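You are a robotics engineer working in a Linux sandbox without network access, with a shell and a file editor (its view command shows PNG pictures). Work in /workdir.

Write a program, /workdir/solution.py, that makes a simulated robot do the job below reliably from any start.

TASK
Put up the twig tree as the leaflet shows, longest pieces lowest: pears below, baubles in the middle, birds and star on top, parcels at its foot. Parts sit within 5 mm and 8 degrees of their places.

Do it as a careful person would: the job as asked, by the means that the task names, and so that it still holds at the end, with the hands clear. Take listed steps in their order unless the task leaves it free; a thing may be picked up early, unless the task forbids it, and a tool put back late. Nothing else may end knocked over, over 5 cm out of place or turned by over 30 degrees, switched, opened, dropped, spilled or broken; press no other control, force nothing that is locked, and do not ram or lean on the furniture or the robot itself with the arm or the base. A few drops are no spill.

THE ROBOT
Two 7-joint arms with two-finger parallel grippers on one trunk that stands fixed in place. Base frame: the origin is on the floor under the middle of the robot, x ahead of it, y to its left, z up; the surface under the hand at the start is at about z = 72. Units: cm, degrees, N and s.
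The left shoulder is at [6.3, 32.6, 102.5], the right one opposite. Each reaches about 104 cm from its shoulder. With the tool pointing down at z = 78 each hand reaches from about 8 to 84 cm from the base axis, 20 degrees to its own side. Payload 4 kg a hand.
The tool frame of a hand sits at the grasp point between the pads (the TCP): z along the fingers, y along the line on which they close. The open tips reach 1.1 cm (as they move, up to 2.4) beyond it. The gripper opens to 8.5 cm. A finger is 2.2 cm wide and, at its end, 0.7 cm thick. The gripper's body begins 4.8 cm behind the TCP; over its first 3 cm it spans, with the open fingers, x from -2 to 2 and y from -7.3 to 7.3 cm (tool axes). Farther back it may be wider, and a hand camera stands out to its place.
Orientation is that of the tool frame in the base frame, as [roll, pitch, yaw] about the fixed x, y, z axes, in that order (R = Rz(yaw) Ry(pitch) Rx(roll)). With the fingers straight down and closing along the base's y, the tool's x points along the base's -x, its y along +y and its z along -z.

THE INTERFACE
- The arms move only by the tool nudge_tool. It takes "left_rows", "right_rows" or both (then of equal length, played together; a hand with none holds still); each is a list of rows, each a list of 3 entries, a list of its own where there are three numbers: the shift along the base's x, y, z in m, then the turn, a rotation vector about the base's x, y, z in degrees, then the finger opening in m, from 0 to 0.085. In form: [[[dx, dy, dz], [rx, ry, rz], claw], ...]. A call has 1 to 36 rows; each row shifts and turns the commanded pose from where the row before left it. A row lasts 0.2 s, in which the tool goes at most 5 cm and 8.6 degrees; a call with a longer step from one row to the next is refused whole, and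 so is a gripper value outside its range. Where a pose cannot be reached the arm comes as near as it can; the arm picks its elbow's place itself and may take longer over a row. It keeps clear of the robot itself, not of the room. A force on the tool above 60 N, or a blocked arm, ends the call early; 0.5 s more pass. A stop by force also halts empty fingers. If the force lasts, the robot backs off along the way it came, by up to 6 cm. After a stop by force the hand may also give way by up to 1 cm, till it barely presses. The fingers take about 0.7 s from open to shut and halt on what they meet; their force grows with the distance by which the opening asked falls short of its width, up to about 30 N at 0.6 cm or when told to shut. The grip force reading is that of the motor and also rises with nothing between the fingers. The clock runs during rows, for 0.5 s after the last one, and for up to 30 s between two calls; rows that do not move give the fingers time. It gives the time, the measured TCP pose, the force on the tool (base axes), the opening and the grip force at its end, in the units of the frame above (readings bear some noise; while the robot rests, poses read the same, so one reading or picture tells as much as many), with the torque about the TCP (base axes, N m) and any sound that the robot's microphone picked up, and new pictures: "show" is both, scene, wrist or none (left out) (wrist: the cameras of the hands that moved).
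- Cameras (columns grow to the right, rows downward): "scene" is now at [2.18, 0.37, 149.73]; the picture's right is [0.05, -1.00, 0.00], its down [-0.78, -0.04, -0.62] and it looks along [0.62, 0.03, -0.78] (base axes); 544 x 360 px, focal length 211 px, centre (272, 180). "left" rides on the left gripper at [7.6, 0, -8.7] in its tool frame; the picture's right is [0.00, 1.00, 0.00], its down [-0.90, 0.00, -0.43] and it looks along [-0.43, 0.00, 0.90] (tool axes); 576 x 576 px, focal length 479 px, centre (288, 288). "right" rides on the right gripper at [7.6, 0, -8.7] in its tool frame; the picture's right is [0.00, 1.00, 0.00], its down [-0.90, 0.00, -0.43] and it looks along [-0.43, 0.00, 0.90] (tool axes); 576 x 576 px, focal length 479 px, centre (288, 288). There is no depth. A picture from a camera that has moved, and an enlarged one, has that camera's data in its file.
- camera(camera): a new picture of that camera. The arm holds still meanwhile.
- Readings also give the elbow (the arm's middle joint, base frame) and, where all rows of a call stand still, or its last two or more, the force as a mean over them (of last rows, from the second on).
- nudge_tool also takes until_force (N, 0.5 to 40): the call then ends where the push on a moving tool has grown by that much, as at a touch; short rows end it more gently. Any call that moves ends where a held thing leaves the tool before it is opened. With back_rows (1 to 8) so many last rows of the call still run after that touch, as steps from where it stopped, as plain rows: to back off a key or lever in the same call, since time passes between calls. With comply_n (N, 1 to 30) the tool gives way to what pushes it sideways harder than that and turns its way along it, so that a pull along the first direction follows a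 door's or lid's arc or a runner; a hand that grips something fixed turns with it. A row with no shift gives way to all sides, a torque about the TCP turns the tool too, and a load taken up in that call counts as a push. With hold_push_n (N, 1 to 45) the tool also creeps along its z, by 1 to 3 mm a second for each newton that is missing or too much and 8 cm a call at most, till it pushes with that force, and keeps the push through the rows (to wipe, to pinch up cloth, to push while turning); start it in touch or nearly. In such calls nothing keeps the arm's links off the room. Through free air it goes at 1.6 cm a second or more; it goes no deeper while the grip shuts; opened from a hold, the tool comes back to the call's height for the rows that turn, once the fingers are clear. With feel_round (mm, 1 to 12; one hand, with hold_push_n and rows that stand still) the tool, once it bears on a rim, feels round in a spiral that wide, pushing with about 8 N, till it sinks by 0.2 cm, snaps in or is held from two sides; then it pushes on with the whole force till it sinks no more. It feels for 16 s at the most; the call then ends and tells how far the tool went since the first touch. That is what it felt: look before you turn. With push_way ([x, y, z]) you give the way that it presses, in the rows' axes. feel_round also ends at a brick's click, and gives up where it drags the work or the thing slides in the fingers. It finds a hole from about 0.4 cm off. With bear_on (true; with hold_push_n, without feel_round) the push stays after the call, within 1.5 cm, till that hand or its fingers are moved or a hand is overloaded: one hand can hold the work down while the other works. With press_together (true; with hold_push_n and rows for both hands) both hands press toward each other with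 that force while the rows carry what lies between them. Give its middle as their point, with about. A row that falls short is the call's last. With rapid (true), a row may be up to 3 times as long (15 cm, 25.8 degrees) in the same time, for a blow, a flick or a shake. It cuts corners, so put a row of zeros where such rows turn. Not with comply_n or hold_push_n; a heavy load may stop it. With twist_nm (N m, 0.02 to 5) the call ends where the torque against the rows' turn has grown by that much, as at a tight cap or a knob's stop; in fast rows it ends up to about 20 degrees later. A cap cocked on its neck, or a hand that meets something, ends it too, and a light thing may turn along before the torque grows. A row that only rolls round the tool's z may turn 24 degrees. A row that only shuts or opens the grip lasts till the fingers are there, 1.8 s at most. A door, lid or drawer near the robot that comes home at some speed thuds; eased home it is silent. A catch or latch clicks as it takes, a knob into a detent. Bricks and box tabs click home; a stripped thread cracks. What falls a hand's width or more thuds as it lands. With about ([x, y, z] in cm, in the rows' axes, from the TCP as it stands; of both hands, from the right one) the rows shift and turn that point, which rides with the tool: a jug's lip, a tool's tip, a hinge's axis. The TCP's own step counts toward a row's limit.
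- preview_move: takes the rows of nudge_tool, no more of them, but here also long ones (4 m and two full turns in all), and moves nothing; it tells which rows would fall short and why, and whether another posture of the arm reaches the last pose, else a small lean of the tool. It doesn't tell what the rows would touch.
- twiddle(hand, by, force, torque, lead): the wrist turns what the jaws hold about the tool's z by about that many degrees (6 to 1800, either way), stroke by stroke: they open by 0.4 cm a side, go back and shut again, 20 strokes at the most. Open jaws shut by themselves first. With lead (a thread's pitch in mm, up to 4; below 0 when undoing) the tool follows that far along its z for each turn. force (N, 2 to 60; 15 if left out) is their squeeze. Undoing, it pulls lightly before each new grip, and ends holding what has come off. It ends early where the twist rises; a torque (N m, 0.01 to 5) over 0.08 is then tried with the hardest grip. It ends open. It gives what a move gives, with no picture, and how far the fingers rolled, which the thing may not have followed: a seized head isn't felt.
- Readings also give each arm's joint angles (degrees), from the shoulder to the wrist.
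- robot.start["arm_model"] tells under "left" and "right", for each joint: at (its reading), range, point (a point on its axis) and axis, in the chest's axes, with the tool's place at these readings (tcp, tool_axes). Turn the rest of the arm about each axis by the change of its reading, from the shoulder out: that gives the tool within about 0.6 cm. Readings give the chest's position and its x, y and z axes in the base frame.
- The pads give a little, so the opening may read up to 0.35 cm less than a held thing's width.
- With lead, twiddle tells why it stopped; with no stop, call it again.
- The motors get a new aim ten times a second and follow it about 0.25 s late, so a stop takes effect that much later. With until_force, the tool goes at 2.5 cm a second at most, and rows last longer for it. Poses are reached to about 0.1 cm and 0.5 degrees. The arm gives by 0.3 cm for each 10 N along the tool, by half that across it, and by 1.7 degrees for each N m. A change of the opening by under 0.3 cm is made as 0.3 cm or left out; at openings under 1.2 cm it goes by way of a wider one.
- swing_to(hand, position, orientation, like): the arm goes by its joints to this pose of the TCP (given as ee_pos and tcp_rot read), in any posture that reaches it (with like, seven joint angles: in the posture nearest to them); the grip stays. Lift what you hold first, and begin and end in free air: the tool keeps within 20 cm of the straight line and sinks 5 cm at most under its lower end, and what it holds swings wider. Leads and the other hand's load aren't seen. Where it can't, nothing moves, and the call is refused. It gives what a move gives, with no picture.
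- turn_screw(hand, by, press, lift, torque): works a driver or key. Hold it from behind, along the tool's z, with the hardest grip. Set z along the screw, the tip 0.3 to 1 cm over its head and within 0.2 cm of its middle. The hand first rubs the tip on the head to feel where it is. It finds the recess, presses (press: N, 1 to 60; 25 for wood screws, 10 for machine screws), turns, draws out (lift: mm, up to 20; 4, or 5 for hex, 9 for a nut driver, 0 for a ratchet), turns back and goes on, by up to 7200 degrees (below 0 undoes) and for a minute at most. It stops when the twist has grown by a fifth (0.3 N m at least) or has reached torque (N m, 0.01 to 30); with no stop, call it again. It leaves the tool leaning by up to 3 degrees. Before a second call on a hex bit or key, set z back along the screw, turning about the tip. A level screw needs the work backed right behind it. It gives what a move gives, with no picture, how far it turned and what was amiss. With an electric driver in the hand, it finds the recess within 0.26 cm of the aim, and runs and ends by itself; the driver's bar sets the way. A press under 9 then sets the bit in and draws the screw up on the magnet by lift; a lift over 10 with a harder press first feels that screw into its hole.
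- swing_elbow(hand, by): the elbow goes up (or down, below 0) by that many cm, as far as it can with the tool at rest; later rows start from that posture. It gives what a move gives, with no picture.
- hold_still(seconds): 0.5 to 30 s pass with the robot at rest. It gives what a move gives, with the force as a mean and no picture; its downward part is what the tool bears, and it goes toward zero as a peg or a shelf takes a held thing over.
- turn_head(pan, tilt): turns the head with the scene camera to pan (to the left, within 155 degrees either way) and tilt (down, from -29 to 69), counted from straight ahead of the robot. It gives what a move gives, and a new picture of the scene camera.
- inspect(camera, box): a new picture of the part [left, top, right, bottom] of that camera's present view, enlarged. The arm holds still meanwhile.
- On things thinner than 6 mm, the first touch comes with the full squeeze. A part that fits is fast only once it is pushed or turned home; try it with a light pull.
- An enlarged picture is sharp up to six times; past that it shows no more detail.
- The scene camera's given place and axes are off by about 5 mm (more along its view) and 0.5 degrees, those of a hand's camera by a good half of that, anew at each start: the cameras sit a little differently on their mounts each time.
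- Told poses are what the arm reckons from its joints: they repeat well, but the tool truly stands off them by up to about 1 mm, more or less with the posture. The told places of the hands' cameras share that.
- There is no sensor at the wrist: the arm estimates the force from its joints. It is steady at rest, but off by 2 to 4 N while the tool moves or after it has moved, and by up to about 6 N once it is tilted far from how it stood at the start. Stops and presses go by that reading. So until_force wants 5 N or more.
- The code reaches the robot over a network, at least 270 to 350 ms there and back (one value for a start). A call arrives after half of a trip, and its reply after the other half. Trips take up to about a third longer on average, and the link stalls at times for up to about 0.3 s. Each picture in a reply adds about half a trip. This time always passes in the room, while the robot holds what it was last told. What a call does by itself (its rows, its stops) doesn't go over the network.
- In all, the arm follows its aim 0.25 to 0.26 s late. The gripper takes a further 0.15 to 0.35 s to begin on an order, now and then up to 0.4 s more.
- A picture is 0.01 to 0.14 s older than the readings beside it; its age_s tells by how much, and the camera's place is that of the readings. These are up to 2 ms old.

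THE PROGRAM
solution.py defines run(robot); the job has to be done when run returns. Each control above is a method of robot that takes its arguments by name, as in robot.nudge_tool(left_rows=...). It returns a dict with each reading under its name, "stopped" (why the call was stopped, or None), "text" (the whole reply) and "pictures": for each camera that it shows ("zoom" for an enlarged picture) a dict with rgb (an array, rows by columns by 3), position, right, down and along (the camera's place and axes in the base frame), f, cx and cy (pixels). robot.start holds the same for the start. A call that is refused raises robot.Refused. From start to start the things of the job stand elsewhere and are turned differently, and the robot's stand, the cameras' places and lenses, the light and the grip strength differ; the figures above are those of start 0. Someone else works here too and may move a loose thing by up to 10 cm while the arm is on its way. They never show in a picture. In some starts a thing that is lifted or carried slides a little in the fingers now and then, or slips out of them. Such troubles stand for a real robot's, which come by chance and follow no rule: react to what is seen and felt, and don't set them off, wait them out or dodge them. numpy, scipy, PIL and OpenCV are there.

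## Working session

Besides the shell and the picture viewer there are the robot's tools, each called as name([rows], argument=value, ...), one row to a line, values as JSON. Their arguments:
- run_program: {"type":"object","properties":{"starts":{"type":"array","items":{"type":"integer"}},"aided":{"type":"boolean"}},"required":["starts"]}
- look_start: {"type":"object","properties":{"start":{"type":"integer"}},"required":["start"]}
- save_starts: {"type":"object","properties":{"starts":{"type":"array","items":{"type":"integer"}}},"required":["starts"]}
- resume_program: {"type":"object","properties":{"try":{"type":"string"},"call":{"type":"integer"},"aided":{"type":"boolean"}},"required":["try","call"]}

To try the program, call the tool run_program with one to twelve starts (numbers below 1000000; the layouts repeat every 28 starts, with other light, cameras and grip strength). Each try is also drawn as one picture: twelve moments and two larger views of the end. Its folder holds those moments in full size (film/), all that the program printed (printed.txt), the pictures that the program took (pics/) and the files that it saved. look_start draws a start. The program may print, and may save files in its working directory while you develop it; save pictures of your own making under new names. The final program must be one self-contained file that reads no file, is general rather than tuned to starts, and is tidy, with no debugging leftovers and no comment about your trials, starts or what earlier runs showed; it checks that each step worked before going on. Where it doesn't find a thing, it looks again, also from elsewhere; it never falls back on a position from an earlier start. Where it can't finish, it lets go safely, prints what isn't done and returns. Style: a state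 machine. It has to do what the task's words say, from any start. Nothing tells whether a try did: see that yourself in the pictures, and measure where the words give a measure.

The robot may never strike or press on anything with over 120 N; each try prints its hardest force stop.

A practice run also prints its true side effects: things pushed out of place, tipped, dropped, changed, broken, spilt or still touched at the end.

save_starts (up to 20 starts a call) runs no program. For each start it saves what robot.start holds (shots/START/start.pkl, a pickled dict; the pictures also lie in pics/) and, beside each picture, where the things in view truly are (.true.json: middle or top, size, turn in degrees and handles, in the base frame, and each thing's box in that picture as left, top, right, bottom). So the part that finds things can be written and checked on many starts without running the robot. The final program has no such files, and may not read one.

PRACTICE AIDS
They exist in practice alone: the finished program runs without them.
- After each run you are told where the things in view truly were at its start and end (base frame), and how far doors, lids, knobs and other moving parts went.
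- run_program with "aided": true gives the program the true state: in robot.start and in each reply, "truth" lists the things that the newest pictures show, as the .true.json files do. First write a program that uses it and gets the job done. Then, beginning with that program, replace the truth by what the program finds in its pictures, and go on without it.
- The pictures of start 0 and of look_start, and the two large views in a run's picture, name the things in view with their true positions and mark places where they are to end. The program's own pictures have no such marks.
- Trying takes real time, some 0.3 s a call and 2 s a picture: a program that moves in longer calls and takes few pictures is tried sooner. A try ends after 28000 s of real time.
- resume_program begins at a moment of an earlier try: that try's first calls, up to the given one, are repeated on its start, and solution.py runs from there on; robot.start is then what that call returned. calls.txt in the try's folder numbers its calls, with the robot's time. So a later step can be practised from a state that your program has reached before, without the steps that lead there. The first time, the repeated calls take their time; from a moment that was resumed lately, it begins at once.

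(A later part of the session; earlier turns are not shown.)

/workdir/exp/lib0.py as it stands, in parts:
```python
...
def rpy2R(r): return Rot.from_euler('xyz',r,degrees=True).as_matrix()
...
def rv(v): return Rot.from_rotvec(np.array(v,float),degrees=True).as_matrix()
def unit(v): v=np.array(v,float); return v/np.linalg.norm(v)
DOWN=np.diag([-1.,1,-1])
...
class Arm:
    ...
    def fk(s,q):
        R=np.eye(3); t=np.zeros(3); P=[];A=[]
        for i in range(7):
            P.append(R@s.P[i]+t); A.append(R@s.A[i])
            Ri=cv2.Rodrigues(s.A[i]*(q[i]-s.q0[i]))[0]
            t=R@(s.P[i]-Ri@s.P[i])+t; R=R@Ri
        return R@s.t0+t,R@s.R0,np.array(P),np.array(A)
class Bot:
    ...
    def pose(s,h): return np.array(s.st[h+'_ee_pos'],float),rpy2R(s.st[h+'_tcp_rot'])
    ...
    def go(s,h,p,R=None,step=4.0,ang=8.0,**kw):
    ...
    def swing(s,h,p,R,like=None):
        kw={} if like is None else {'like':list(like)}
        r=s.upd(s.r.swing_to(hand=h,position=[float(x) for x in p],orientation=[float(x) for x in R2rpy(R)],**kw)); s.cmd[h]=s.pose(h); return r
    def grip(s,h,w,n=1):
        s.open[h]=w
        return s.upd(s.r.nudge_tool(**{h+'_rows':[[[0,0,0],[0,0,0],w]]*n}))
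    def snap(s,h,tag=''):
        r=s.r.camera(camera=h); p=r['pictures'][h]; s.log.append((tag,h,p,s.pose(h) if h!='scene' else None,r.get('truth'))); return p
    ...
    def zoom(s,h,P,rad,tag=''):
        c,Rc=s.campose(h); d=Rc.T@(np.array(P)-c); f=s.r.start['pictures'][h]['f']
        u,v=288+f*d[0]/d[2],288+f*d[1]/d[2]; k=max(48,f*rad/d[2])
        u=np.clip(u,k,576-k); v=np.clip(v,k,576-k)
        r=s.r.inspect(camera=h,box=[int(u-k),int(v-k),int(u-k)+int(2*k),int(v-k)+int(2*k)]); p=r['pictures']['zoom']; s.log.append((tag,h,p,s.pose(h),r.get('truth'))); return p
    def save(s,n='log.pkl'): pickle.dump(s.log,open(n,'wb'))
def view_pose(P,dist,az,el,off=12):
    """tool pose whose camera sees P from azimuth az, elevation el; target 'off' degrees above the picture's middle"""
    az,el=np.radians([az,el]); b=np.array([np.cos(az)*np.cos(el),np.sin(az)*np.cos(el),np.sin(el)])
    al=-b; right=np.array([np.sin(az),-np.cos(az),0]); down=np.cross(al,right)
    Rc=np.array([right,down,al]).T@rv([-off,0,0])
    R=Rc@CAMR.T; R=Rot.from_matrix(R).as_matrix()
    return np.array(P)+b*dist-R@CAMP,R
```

View /workdir/view/a.png

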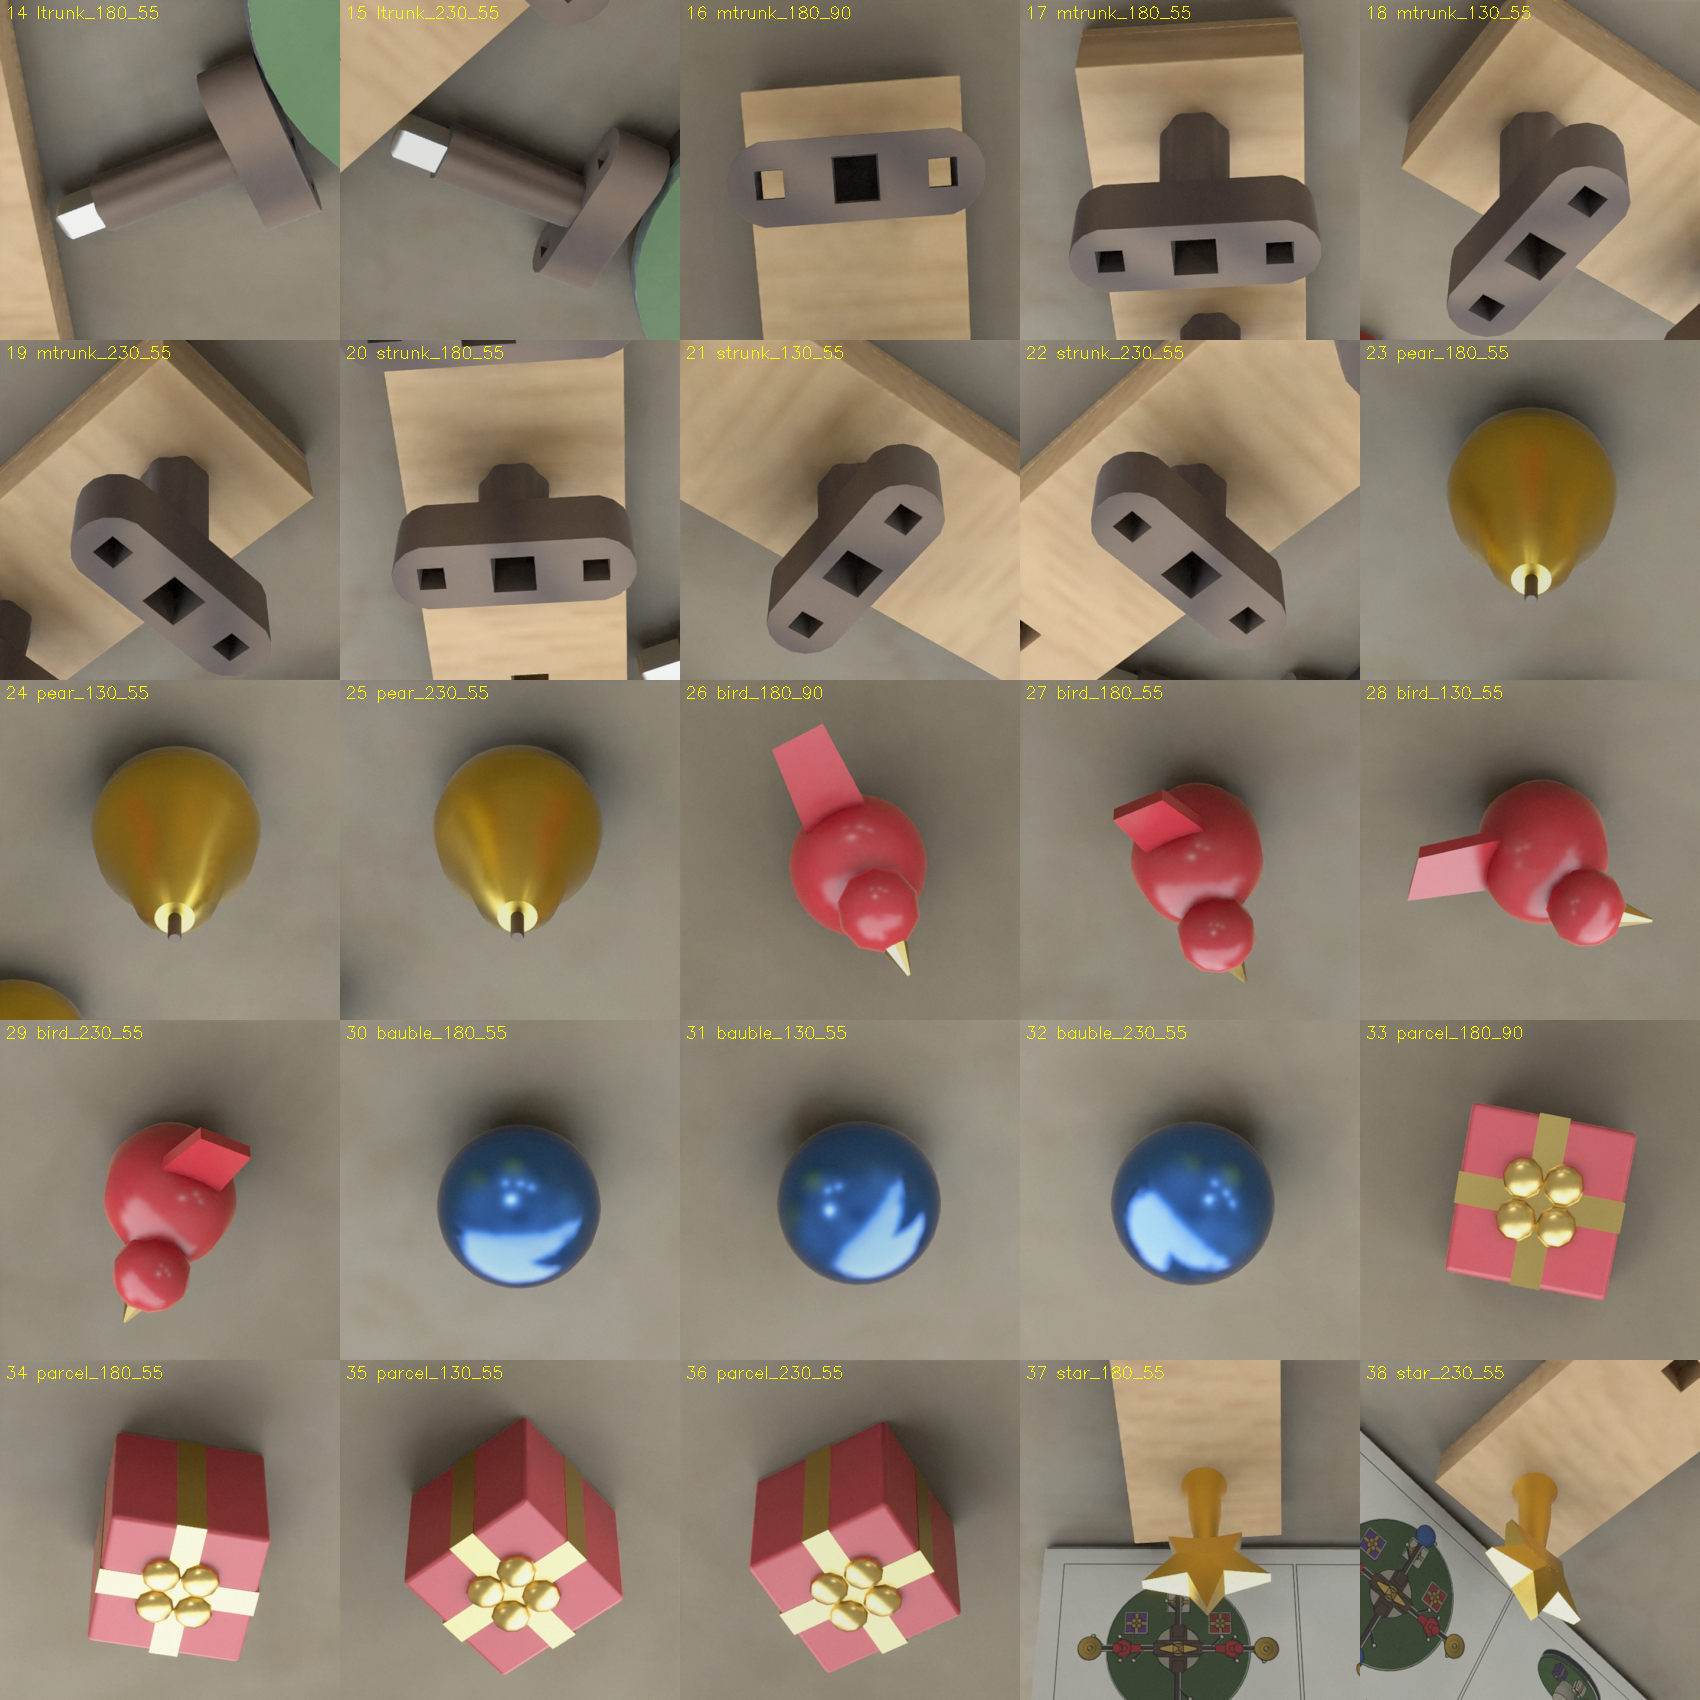

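```bash
cd /workdir; cat > tools/stats.py <<'E'
import json,collections,numpy as np
A=collections.defaultdict(list)
for s in range(28):
    seen={}
    for c in ['scene','left','right']:
        for t in json.load(open(f'shots/{s}/pics/000_{c}.true.json'))['things']:
            seen[(t['name'],tuple(t['centre']))]=t
    for k,t in seen.items(): A[t['name']].append((s,t))
for n,L in A.items():
    P=np.array([t['centre'] for s,t in L])
    print(n,L[0][1]['size'],'x',P[:,0].min(),P[:,0].max(),'y',P[:,1].min(),P[:,1].max())
    C=collections.defaultdict(list)
    for s,t in L: C[(t['tilt'],t['centre'][2])].append(s)
    for k in sorted(C): print('    ',k,C[k])
print([(s,t['centre'][:2],t['yaw']) for s,t in A['tree base']])
far=[]
for n,L in A.items():
    for s,t in L:
        x,y,z=t['centre']; d=min(np.hypot(x-6,y-33),np.hypot(x-6,y+33))
        if d>75: far.append((round(d,1),s,n,x,y,t['tilt']))
print(sorted(far)[::-1])
E
python3 tools/stats.py
```

```text
tree base [16.4, 16.4, 5.2] x 43.1 74.5 y -8.6 15.0
     (0, 74.6) [0, 1, 2, 3, 4, 5, 6, 7, 8, 9, 10, 11, 12, 13, 14, 15, 16, 17, 18, 19, 20, 21, 22, 23, 24, 25, 26, 27]
tiny parcel [2.4, 2.4, 2.4] x 31.8 68.4 y -53.2 -0.5
     (0, 73.2) [0, 0, 0, 1, 1, 1, 2, 2, 2, 3, 3, 3, 4, 4, 4, 5, 5, 5, 6, 6, 6, 7, 7, 7, 8, 8, 8, 9, 9, 9, 10, 10, 10, 11, 11, 11, 12, 12, 12, 13, 13, 13, 14, 14, 14, 15, 15, 15, 16, 16, 16, 17, 17, 17, 18, 18, 18, 19, 19, 19, 20, 20, 20, 21, 21, 21, 22, 22, 22, 23, 23, 23, 24, 24, 24, 25, 25, 25, 26, 26, 26, 27, 27, 27]
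long trunk piece [5.9, 2.0, 8.0] x 59.6 76.9 y -25.5 2.7
     (0, 76.0) [1, 12, 15, 26]
     (0, 76.6) [2, 3, 4, 5, 6, 7, 8, 9, 10, 11, 13, 14, 16, 17, 18, 19, 20, 21, 22, 24, 25, 27]
     (90, 73.0) [0, 23]
long branch [9.3, 3.2, 6.2] x 32.6 85.7 y -6.0 53.4
     (1, 75.7) [19, 25]
     (24, 75.0) [17]
     (26, 73.1) [0, 0, 1, 1, 2, 2, 3, 3, 4, 4, 5, 5, 6, 6, 7, 7, 8, 8, 9, 9, 10, 10, 11, 11, 13, 14, 14, 15, 15, 16, 17, 18, 18, 19, 20, 21, 21, 22, 22, 23, 23, 24, 24, 25, 26, 27, 27]
     (43, 72.9) [13, 26]
     (90, 73.4) [20]
     (90, 74.4) [12]
     (123, 74.5) [16]
     (152, 74.4) [12]
tree pear [2.8, 2.8, 3.8] x 48.6 83.1 y -52.2 -9.1
     (0, 73.9) [0, 0, 1, 1, 2, 2, 3, 3, 4, 4, 5, 5, 6, 6, 7, 7, 8, 8, 9, 9, 10, 10, 11, 11, 12, 12, 13, 13, 14, 14, 15, 15, 16, 16, 17, 17, 18, 18, 19, 19, 20, 20, 21, 21, 22, 22, 23, 24, 24, 25, 25, 26, 26, 27, 27]
     (115, 73.0) [23]
medium trunk piece [5.9, 2.0, 6.6] x 36.2 58.8 y -26.7 5.4
     (0, 75.3) [1, 3, 4, 5, 7, 8, 9, 11, 12, 13, 14, 15, 16, 19, 20, 22, 23, 25, 26, 27]
     (0, 75.9) [0, 2, 6, 10, 17, 18, 21, 24]
medium branch [7.4, 3.2, 6.2] x 36.7 100.5 y -14.4 45.6
     (1, 75.7) [1]
     (7, 74.9) [22]
     (8, 74.7) [8, 14]
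     (23, 75.0) [9, 15]
     (33, 73.0) [5]
     (42, 72.9) [12]
     (43, 72.9) [0, 1, 2, 3, 4, 5, 6, 7, 8, 9, 10, 10, 11, 13, 16, 16, 17, 18, 19, 20, 21, 23, 24, 25, 26, 27]
     (55, 73.2) [11]
     (56, 73.2) [13]
     (65, 73.3) [27]
     (90, 73.1) [19, 23]
     (90, 73.3) [0, 2, 3, 4, 6, 7, 12, 14, 15, 17, 18, 20, 21, 24, 25, 26]
tree bauble [2.6, 2.6, 2.3] x 56.4 90.9 y -46.2 -13.1
     (0, 73.2) [0, 0, 1, 1, 2, 2, 3, 4, 4, 5, 5, 6, 6, 7, 7, 8, 8, 9, 9, 10, 10, 11, 11, 12, 12, 13, 13, 14, 14, 15, 15, 16, 16, 17, 17, 18, 18, 19, 19, 20, 20, 21, 21, 22, 22, 23, 23, 24, 24, 25, 25, 26, 26, 27, 27]
short trunk piece [5.9, 2.0, 5.2] x 52.0 72.9 y -23.4 -1.9
     (0, 74.6) [3, 5, 19, 24]
     (0, 75.2) [0, 1, 2, 4, 6, 7, 8, 9, 10, 11, 12, 13, 14, 15, 16, 17, 18, 20, 21, 22, 23, 25, 26, 27]
short branch [5.5, 3.2, 6.2] x 39.7 82.8 y -15.4 46.0
     (1, 75.7) [17]
     (85, 73.1) [16]
     (86, 74.0) [20]
     (90, 73.1) [0, 1, 2, 3, 4, 6, 7, 8, 9, 10, 11, 12, 13, 14, 15, 18, 19, 21, 22, 23, 24, 25, 26, 27]
     (90, 73.3) [5]
tree bird [3.8, 2.1, 2.8] x 62.5 73.9 y -38.0 -9.9
     (0, 73.4) [3, 22]
[(0, [64.8, 12.7], -92.0), (1, [43.1, 7.2], 158.0), (2, [58.3, -1.0], -85.0), (3, [47.3, -8.0], -3.0), (4, [67.4, 5.3], -87.0), (5, [67.9, 3.3], 34.0), (6, [64.6, 3.4], 114.0), (7, [70.9, -6.0], -87.0), (8, [60.6, -0.6], -80.0), (9, [60.4, 1.9], -98.0), (10, [61.3, 10.8], -87.0), (11, [69.1, 9.3], -6.0), (12, [58.4, 5.7], -92.0), (13, [58.1, -6.1], -6.0), (14, [72.3, 6.0], -6.0), (15, [60.9, 8.6], 68.0), (16, [74.5, 10.1], 90.0), (17, [56.7, 7.5], 62.0), (18, [72.9, -8.6], -180.0), (19, [71.3, 2.9], -93.0), (20, [67.2, -5.0], -90.0), (21, [60.1, -7.1], -90.0), (22, [61.1, 15.0], 0.0), (23, [63.0, 1.9], -89.0), (24, [51.8, -0.2], 175.0), (25, [65.2, 7.0], 26.0), (26, [59.2, -0.8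], 54.0), (27, [63.5, -6.8], -177.0)]
[(np.float64(94.9), 7, 'medium branch', 100.5, 24.7, 90), (np.float64(85.7), 16, 'tree bauble', 90.7, -19.8, 0), (np.float64(85.2), 7, 'tree bauble', 90.9, -40.5, 0), (np.float64(83.2), 14, 'medium branch', 88.8, 41.5, 90), (np.float64(82.5), 11, 'tree bauble', 88.1, -24.5, 0), (np.float64(82.3), 18, 'medium branch', 87.1, 19.2, 90), (np.float64(81.9), 7, 'tree bauble', 87.8, -29.6, 0), (np.float64(81.2), 0, 'tree bauble', 85.5, -16.5, 0), (np.float64(80.9), 14, 'tree bauble', 86.9, -32.0, 0), (np.float64(80.2), 3, 'tree bauble', 85.8, -40.8, 0), (np.float64(79.7), 23, 'long branch', 85.7, 31.9, 26), (np.float64(79.6), 6, 'tree bauble', 85.6, -33.7, 0), (np.float64(79.0), 2, 'tree bauble', 84.9, -29.5, 0), (np.float64(78.7), 9, 'tree bauble', 84.7, -33.6, 0), (np.float64(78.7), 4, 'medium branch', 79.4, -4.6, 43), (np.float64(78.2), 14, 'tree pear', 83.1, -20.1, 0), (np.float64(77.9), 6, 'long branch', 83.8, 36.3, 26), (np.float64(77.8), 16, 'tree bauble', 81.7, -15.2, 0), (np.float64(77.7), 22, 'tree bauble', 81.6, -15.2, 0), (np.float64(77.7), 0, 'medium branch', 83.6, 37.6, 90), (np.float64(77.6), 20, 'medium branch', 79.4, 7.7, 43), (np.float64(77.5), 13, 'medium branch', 83.5, 34.5, 56), (np.float64(77.4), 26, 'tree bauble', 83.3, -37.3, 0), (np.float64(77.2), 10, 'tree bauble', 82.3, -21.0, 0), (np.float64(77.2), 5, 'short branch', 82.8, 24.8, 90), (np.float64(77.0), 9, 'short branch', 75.7, 0.3, 90), (np.float64(76.8), 6, 'short branch', 82.3, 24.1, 90), (np.float64(76.5), 19, 'tree bauble', 82.3, -28.0, 0), (np.float64(76.4), 3, 'medium branch', 77.1, 5.1, 43), (np.float64(76.2), 11, 'tree bauble', 81.2, -20.7, 0), (np.float64(75.3), 17, 'tree pear', 80.8, -24.0, 0), (np.float64(75.2), 2, 'medium branch', 81.2, 33.2, 43), (np.float64(75.1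), 15, 'short branch', 74.6, -2.5, 90), (np.float64(75.0), 5, 'medium branch', 79.7, 18.9, 33)]
```

View /workdir/view/m1.png

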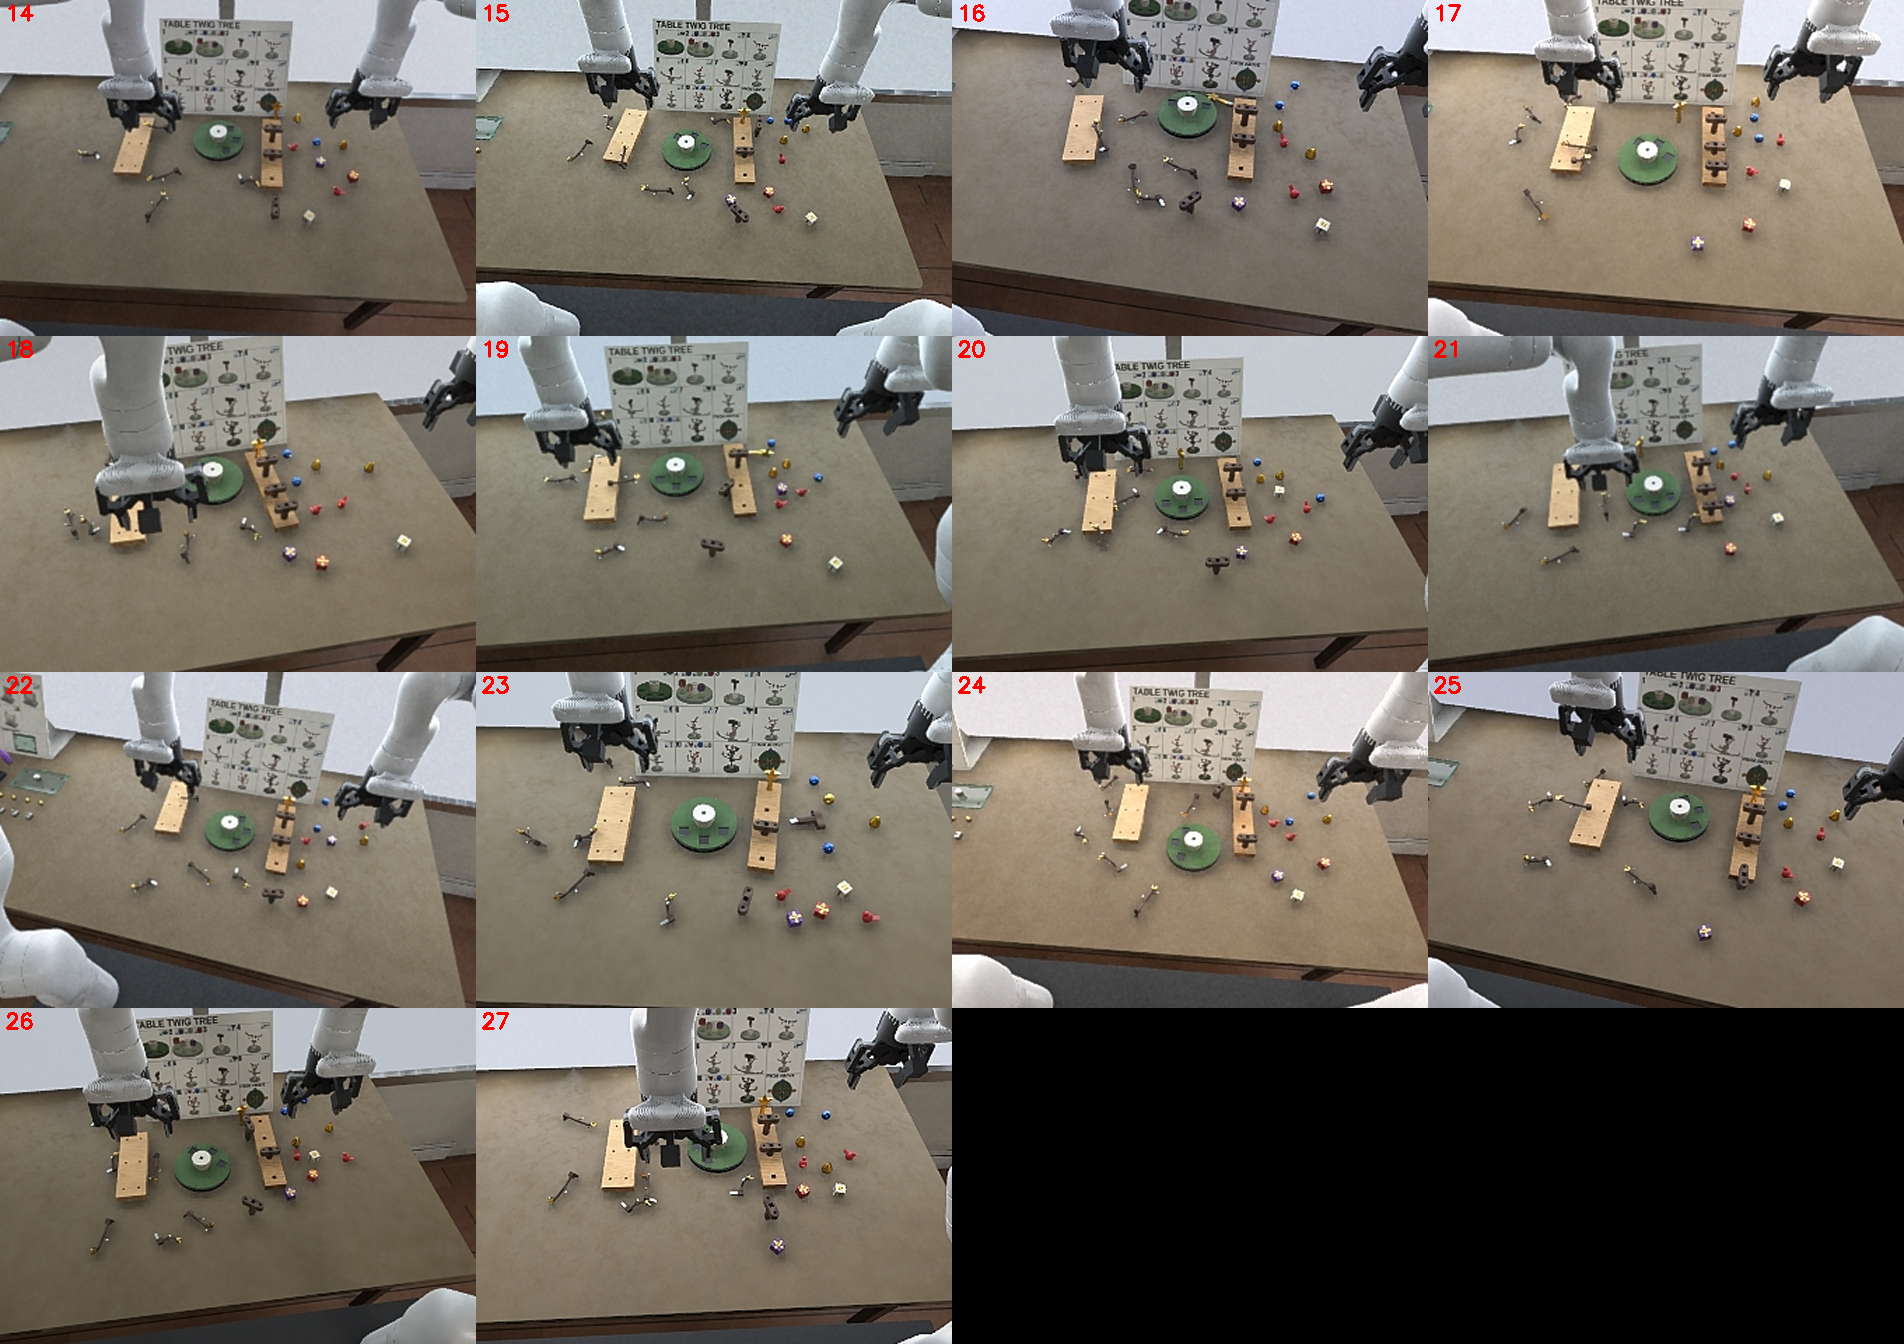

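```bash
cd /workdir; which gcc g++ cc clang; pip list 2>/dev/null; lscpu | grep -E 'Model name|MHz|Flags' | cut -c1-300; python3 - <<'E'
exec(open('/workdir/exp/lib0.py').read())
np.set_printoptions(precision=3,suppress=True,linewidth=150)
for s in (0,1):
  d=pickle.load(open(f'shots/{s}/start.pkl','rb'))
  for h in('left','right'):
    a=Arm(d['arm_model'][h],np.array(d['chest position']))
    p,R,P,A=a.fk(np.zeros(7)); print(s,h,p,'\n',R,'\n',np.hstack([P,A]))
for s in range(28):
  d=pickle.load(open(f'shots/{s}/start.pkl','rb')); o=[]
  for h in('left','right'):
    c=d['pictures'][h]; R=rpy2R(d[h+'_tcp_rot']); o+=[R.T@(c['position']-d[h+'_ee_pos']),c['f'],np.array(d[h+'_joint angles']).round().astype(int)]
  print(s,*o,d['pictures']['scene']['f'])
E
```

```text
0 left [  6.006  32.884 206.958] 
 [[-1. -0.  0.]
 [ 0. -1.  0.]
 [ 0.  0.  1.]] 
 [[  6.     33.02   89.66    0.      0.     -1.   ]
 [  5.998  33.559 102.5    -0.      1.      0.   ]
 [  6.     34.19  123.537   0.      0.      1.   ]
 [  6.008  33.554 144.578   0.      1.     -0.   ]
 [  6.016  32.918 165.416   0.      0.      1.   ]
 [  6.016  32.905 176.008   0.      1.     -0.   ]
 [  6.008  32.887 192.748   0.      0.      1.   ]]
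0 right [  6.014 -32.838 206.965] 
 [[-1.  0.  0.]
 [-0. -1.  0.]
 [ 0.  0.  1.]] 
 [[  6.    -32.98   89.66    0.      0.      1.   ]
 [  6.    -33.522 102.5    -0.      1.      0.   ]
 [  5.998 -34.155 123.535   0.     -0.     -1.   ]
 [  5.998 -33.513 144.577  -0.      1.     -0.   ]
 [  5.999 -32.878 165.418   0.     -0.     -1.   ]
 [  6.002 -32.864 176.015  -0.      1.     -0.   ]
 [  6.006 -32.841 192.755  -0.     -0.     -1.   ]]
1 left [  6.004  32.86  206.948] 
 [[-1. -0.  0.]
 [ 0. -1. -0.]
 [ 0. -0.  1.]] 
 [[  5.98   33.     89.64    0.      0.     -1.   ]
 [  5.978  33.533 102.48    0.      1.      0.   ]
 [  5.981  34.172 123.514   0.     -0.      1.   ]
 [  5.984  33.535 144.563   0.      1.      0.   ]
 [  5.991  32.896 165.398   0.     -0.      1.   ]
 [  5.993  32.88  175.998   0.      1.      0.   ]
 [  6.001  32.861 192.738   0.     -0.      1.   ]]
1 right [  5.984 -32.867 206.934] 
 [[-1.  0. -0.]
 [-0. -1. -0.]
 [-0. -0.  1.]] 
 [[  5.98  -33.     89.64    0.      0.      1.   ]
 [  5.981 -33.533 102.48   -0.      1.      0.   ]
 [  5.985 -34.179 123.518  -0.      0.     -1.   ]
 [  5.993 -33.543 144.557  -0.      1.      0.   ]
 [  5.995 -32.903 165.403   0.      0.     -1.   ]
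 [  5.998 -32.888 175.984  -0.      1.      0.   ]
 [  5.985 -32.873 192.724   0.      0.     -1.   ]]
0 [ 7.705 -0.057 -8.583] 478.6 [140 -45  83  87  45  97 127] [ 7.525 -0.005 -8.683] 478.6 [-23  32 -63  82  29  83 140] 210.9
1 [ 7.66  0.06 -8.58] 478.6 [  7  34 -32  72  17  80 143] [ 7.69  -0.101 -8.7  ] 478.6 [-50  37 -91  92  37  89 138] 251.1
2 [ 7.59 -0.02 -8.59] 478.6 [ -5  30 -35  87  18  69 147] [ 7.665  0.09  -8.703] 478.6 [-30  34 -72  82  32  87 139] 270.7
3 [ 7.665  0.058 -8.594] 478.6 [ 20  27 -22  81  10  75 137] [ 7.63 -0.1  -8.68] 478.6 [   1   35   37   76  -21   76 -144] 261.0
4 [ 7.69   0.075 -8.6  ] 478.6 [ -2  22 -43  80  15  84 139] [ 7.64 -0.08 -8.67] 478.6 [-30  40 -60  82  34  78 149] 270.0
5 [ 7.695  0.045 -8.597] 478.6 [ -4  20 -42  85  13  80 142] [ 7.645 -0.125 -8.694] 478.6 [-24  31 -64  79  28  87 142] 268.9
6 [ 7.56  0.01 -8.61] 478.6 [-12  29 -47  81  22  79 145] [ 7.7   0.02 -8.65] 478.6 [-28  44 -63  80  39  79 144] 274.9
7 [ 7.63 -0.06 -8.58] 478.6 [ 14  21 -24  80   9  80 142] [ 7.605  0.053 -8.663] 478.6 [-47  36 -88  90  36  89 139] 256.6
8 [ 7.56 -0.02 -8.57] 478.6 [ 16  25 -26  80  11  77 138] [ 7.675  0.103 -8.673] 478.6 [-40  39 -70  83  37  83 150] 255.8
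9 [ 7.64   0.083 -8.6  ] 478.6 [  1  34 -41  71  22  82 140] [ 7.725 -0.096 -8.703] 478.6 [-23  33 -58  90  29  73 141] 271.5
10 [ 7.62  0.03 -8.59] 478.6 [-25  38 -71  84  36  83 134] [ 7.73 -0.05 -8.66] 478.6 [ -5  32 -46  74  23  83 141] 240.6
11 [ 7.54 -0.02 -8.61] 478.6 [  4  30 -28  78  14  76 148] [ 7.7    0.083 -8.68 ] 478.6 [-31  42 -64  83  38  78 146] 241.9
12 [ 7.615 -0.077 -8.583] 478.6 [ -6  29 -42  76  19  82 146] [ 7.555  0.065 -8.683] 478.6 [-25  31 -64  79  28  87 142] 266.1
13 [ 7.7    0.023 -8.59 ] 478.6 [  4  34 -35  72  19  80 142] [ 7.555 -0.117 -8.663] 478.6 [  44   29   73   90  -28   82 -149] 218.5
14 [ 7.55   0.045 -8.606] 478.6 [ -9  30 -43  84  21  74 145] [ 7.72  0.05 -8.66] 478.6 [-23  43 -59  78  37  79 145] 229.0
15 [ 7.55  -0.007 -8.6  ] 478.6 [ -7  27 -37  81  16  78 150] [ 7.675  0.08  -8.643] 478.6 [-24  32 -58  90  28  73 141] 206.3
16 [ 7.685  0.057 -8.587] 478.6 [-10  26 -40  79  17  80 150] [ 7.635 -0.15  -8.683] 478.6 [-33  31 -73  81  30  89 142] 265.7
17 [ 7.6    0.073 -8.58 ] 478.6 [ -6  30 -39  81  19  76 146] [ 7.815 -0.04  -8.644] 478.6 [-16  28 -51  79  22  83 146] 241.8
18 [ 7.69  0.09 -8.6 ] 478.6 [ 25  20 -25  85   8  78 129] [ 7.685 -0.12  -8.69 ] 478.6 [   1   34   44   72  -23   83 -139] 272.4
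19 [ 7.6   -0.027 -8.56 ] 478.6 [ -5  28 -35  82  16  75 149] [ 7.66   0.123 -8.66 ] 478.6 [  32   29   59   82  -25   83 -153] 242.6
20 [ 7.6    0.083 -8.47 ] 478.6 [ 17  22 -22  76   8  84 142] [ 7.7   -0.097 -8.67 ] 478.6 [  33   24   64   90  -21   80 -146] 241.5
21 [ 7.58 -0.   -8.6 ] 478.6 [ 23  30 -20  84  10  68 136] [ 7.625  0.09  -8.653] 478.6 [-40  37 -83  89  36  86 137] 228.3
22 [ 7.58 -0.07 -8.6 ] 478.6 [-19  22 -39  91  14  72 157] [ 7.605  0.145 -8.673] 478.6 [-10  33 -47  83  24  74 141] 212.9
23 [ 7.55 -0.03 -8.58] 478.6 [ -1  30 -35  76  16  79 147] [ 7.659  0.118 -8.697] 478.6 [-41  43 -80  86  42  86 141] 280.4
24 [ 7.69  -0.017 -8.6  ] 478.6 [ -3  29 -35  82  17  74 147] [ 7.59  -0.075 -8.686] 478.6 [-46  37 -88  91  37  87 137] 214.1
25 [ 7.585 -0.042 -8.583] 478.6 [ -9  27 -41  78  17  82 149] [ 7.625  0.135 -8.673] 478.6 [-40  38 -82  90  37  85 136] 256.7
26 [ 7.57  0.02 -8.62] 478.6 [ 12  23 -29  81  11  78 139] [ 7.71  0.03 -8.69] 478.6 [-24  27 -54  87  22  77 148] 234.3
27 [ 7.675 -0.07  -8.597] 478.6 [ 26  21 -26  86   9  76 128] [ 7.52  0.01 -8.67] 478.6 [  24   33   51   78  -26   81 -154] 255.9which: no gcc in (/usr/local/sbin:/usr/local/bin:/usr/sbin:/usr/bin:/sbin:/bin)
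which: no g++ in (/usr/local/sbin:/usr/local/bin:/usr/sbin:/usr/bin:/sbin:/bin)
which: no cc in (/usr/local/sbin:/usr/local/bin:/usr/sbin:/usr/bin:/sbin:/bin)
which: no clang in (/usr/local/sbin:/usr/local/bin:/usr/sbin:/usr/bin:/sbin:/bin)
bash: lscpu: command not found
```

```bash
cd /workdir; cat >> exp/lib0.py <<'E'
SIDE={'left':-1,'right':1}
def Rz(a): return rv([0,0,a])
def ik(h,p,R,psi):
    """analytic SRS ik; psi: elbow swivel outward from straight up (deg)"""
    s=SIDE[h]; S=np.array([6,-33*s,102.5]); L1,L2,L3=42.08,31.43,30.95
    W=p-L3*R[:,2]; d=W-S; D=np.linalg.norm(d); u=d/D
    if D>L1+L2-0.3: return None
    a=(L1**2-L2**2+D**2)/(2*D); r=np.sqrt(L1**2-a*a)
    up=unit(np.array([0,0,1])-u[2]*u); out=np.cross(u,up)*s
    E=a*u+r*(np.cos(np.radians(psi))*up+np.sin(np.radians(psi))*out)
    z3=E/L1; z5=(d-E)/L2; y=unit(np.cross(z3,z5))
    t1=np.arctan2(z3[1],z3[0]); t2=np.arccos(z3[2]); t4=np.arccos(z3@z5)
    y2=np.array([-np.sin(t1),np.cos(t1),0]); t3=np.arctan2(np.cross(y2,y)@z3,y2@y)
    y6=unit(np.cross(z5,R[:,2])); t5=np.arctan2(np.cross(y,y6)@z5,y@y6); t6=np.arccos(z5@R[:,2])
    t7=np.arctan2(np.cross(y6,-R[:,1])@R[:,2],-y6@R[:,1])
    return np.degrees([s*t1,t2,-s*t3,t4,-s*t5,t6,-s*t7])
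E
python3 - <<'E'
exec(open('/workdir/exp/lib0.py').read())
np.set_printoptions(precision=1,suppress=True,linewidth=150)
d=pickle.load(open(f'shots/1/start.pkl','rb'))
for h in('left','right'):
    print(d[h+'_joint angles'])
    for psi in (0,15,30,45,60): print(psi,ik(h,np.array(d[h+'_ee_pos']),rpy2R(d[h+'_tcp_rot']),psi))
E
cat > exp/e2.py <<'E'
def run(robot):
    b=Bot(robot); t0=time.time(); Q=[]
    base=[t for t in robot.start['truth'] if t['name']=='tree base'][0]; B=np.array(base['centre'])
    def rec(h,tag):
        Q.append((tag,h,b.pose(h),b.cmd[h],b.st[h+'_joint angles'],b.st[h+'_elbow'])); print(tag,h,b.st['clock'],round(time.time()-t0,1),b.st[h+'_joint angles'],b.st['stopped'])
    home={h:np.array([35,-35*SIDE[h],105.]) for h in SIDE}
    for h in SIDE:
        b.swing(h,home[h],DOWN,like=ik(h,home[h],DOWN,35)); rec(h,'home')
    for h in SIDE:
        s=SIDE[h]
        b.go(h,[30,-25*s,92]); rec(h,'fing')
        for w in (0.085,0.05,0.025,0.012,0.0):
            r=b.grip(h,w,3); print(w,r[h+'_width'],r[h+'_grasp_force']); b.snap(h,f'fing_{w}_{r[h+"_width"]}')
        b.grip(h,0.085)
        for yaw,el,dist in[(0,60,30),(45,60,24),(90,60,30),(135,65,24),(90,45,26),(45,40,28),(0,40,30),(-15,65,22)]:
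            p,R=view_pose(B,dist,180+s*yaw,el,off=5)
            if ik(h,p,R,30) is None: print('unreach'); continue
            b.go(h,p,R); rec(h,f'base_{yaw}_{el}')
            b.zoom(h,B,9.5,f'base_{yaw}_{el}')
        b.go(h,home[h],DOWN); rec(h,'home')
    b.save(); pickle.dump(Q,open('Q.pkl','wb'))
E
cat exp/lib0.py exp/e2.py > solution.py
```

```text
[6.7, 33.5, -32.0, 71.5, 17.3, 79.6, 142.6]
0 [ 24.4  29.9  -0.   72.4   0.   77.7 155.6]
15 [ 10.   31.6 -25.4  72.4  13.2  78.8 145.4]
30 [ -0.9  36.  -47.4  72.4  25.9  82.2 135.8]
45 [ -7.5  42.3 -65.5  72.4  37.8  87.5 127.2]
60 [-10.5  49.5 -80.6  72.4  48.8  94.5 119.8]
[-50.4, 37.4, -91.1, 92.3, 37.4, 88.7, 138.2]
0 [  2.   10.6   0.   93.9  -0.1  75.5 178.1]
15 [-37.   14.7 -49.9  93.9  11.4  76.8 165.5]
30 [-50.4  23.  -74.5  93.9  22.3  80.4 153.4]
45 [-53.3  32.1 -88.9  93.9  32.1  86.  142.3]
60 [-52.1  41.3 -99.8  93.9  40.6  93.4 132.3]
```

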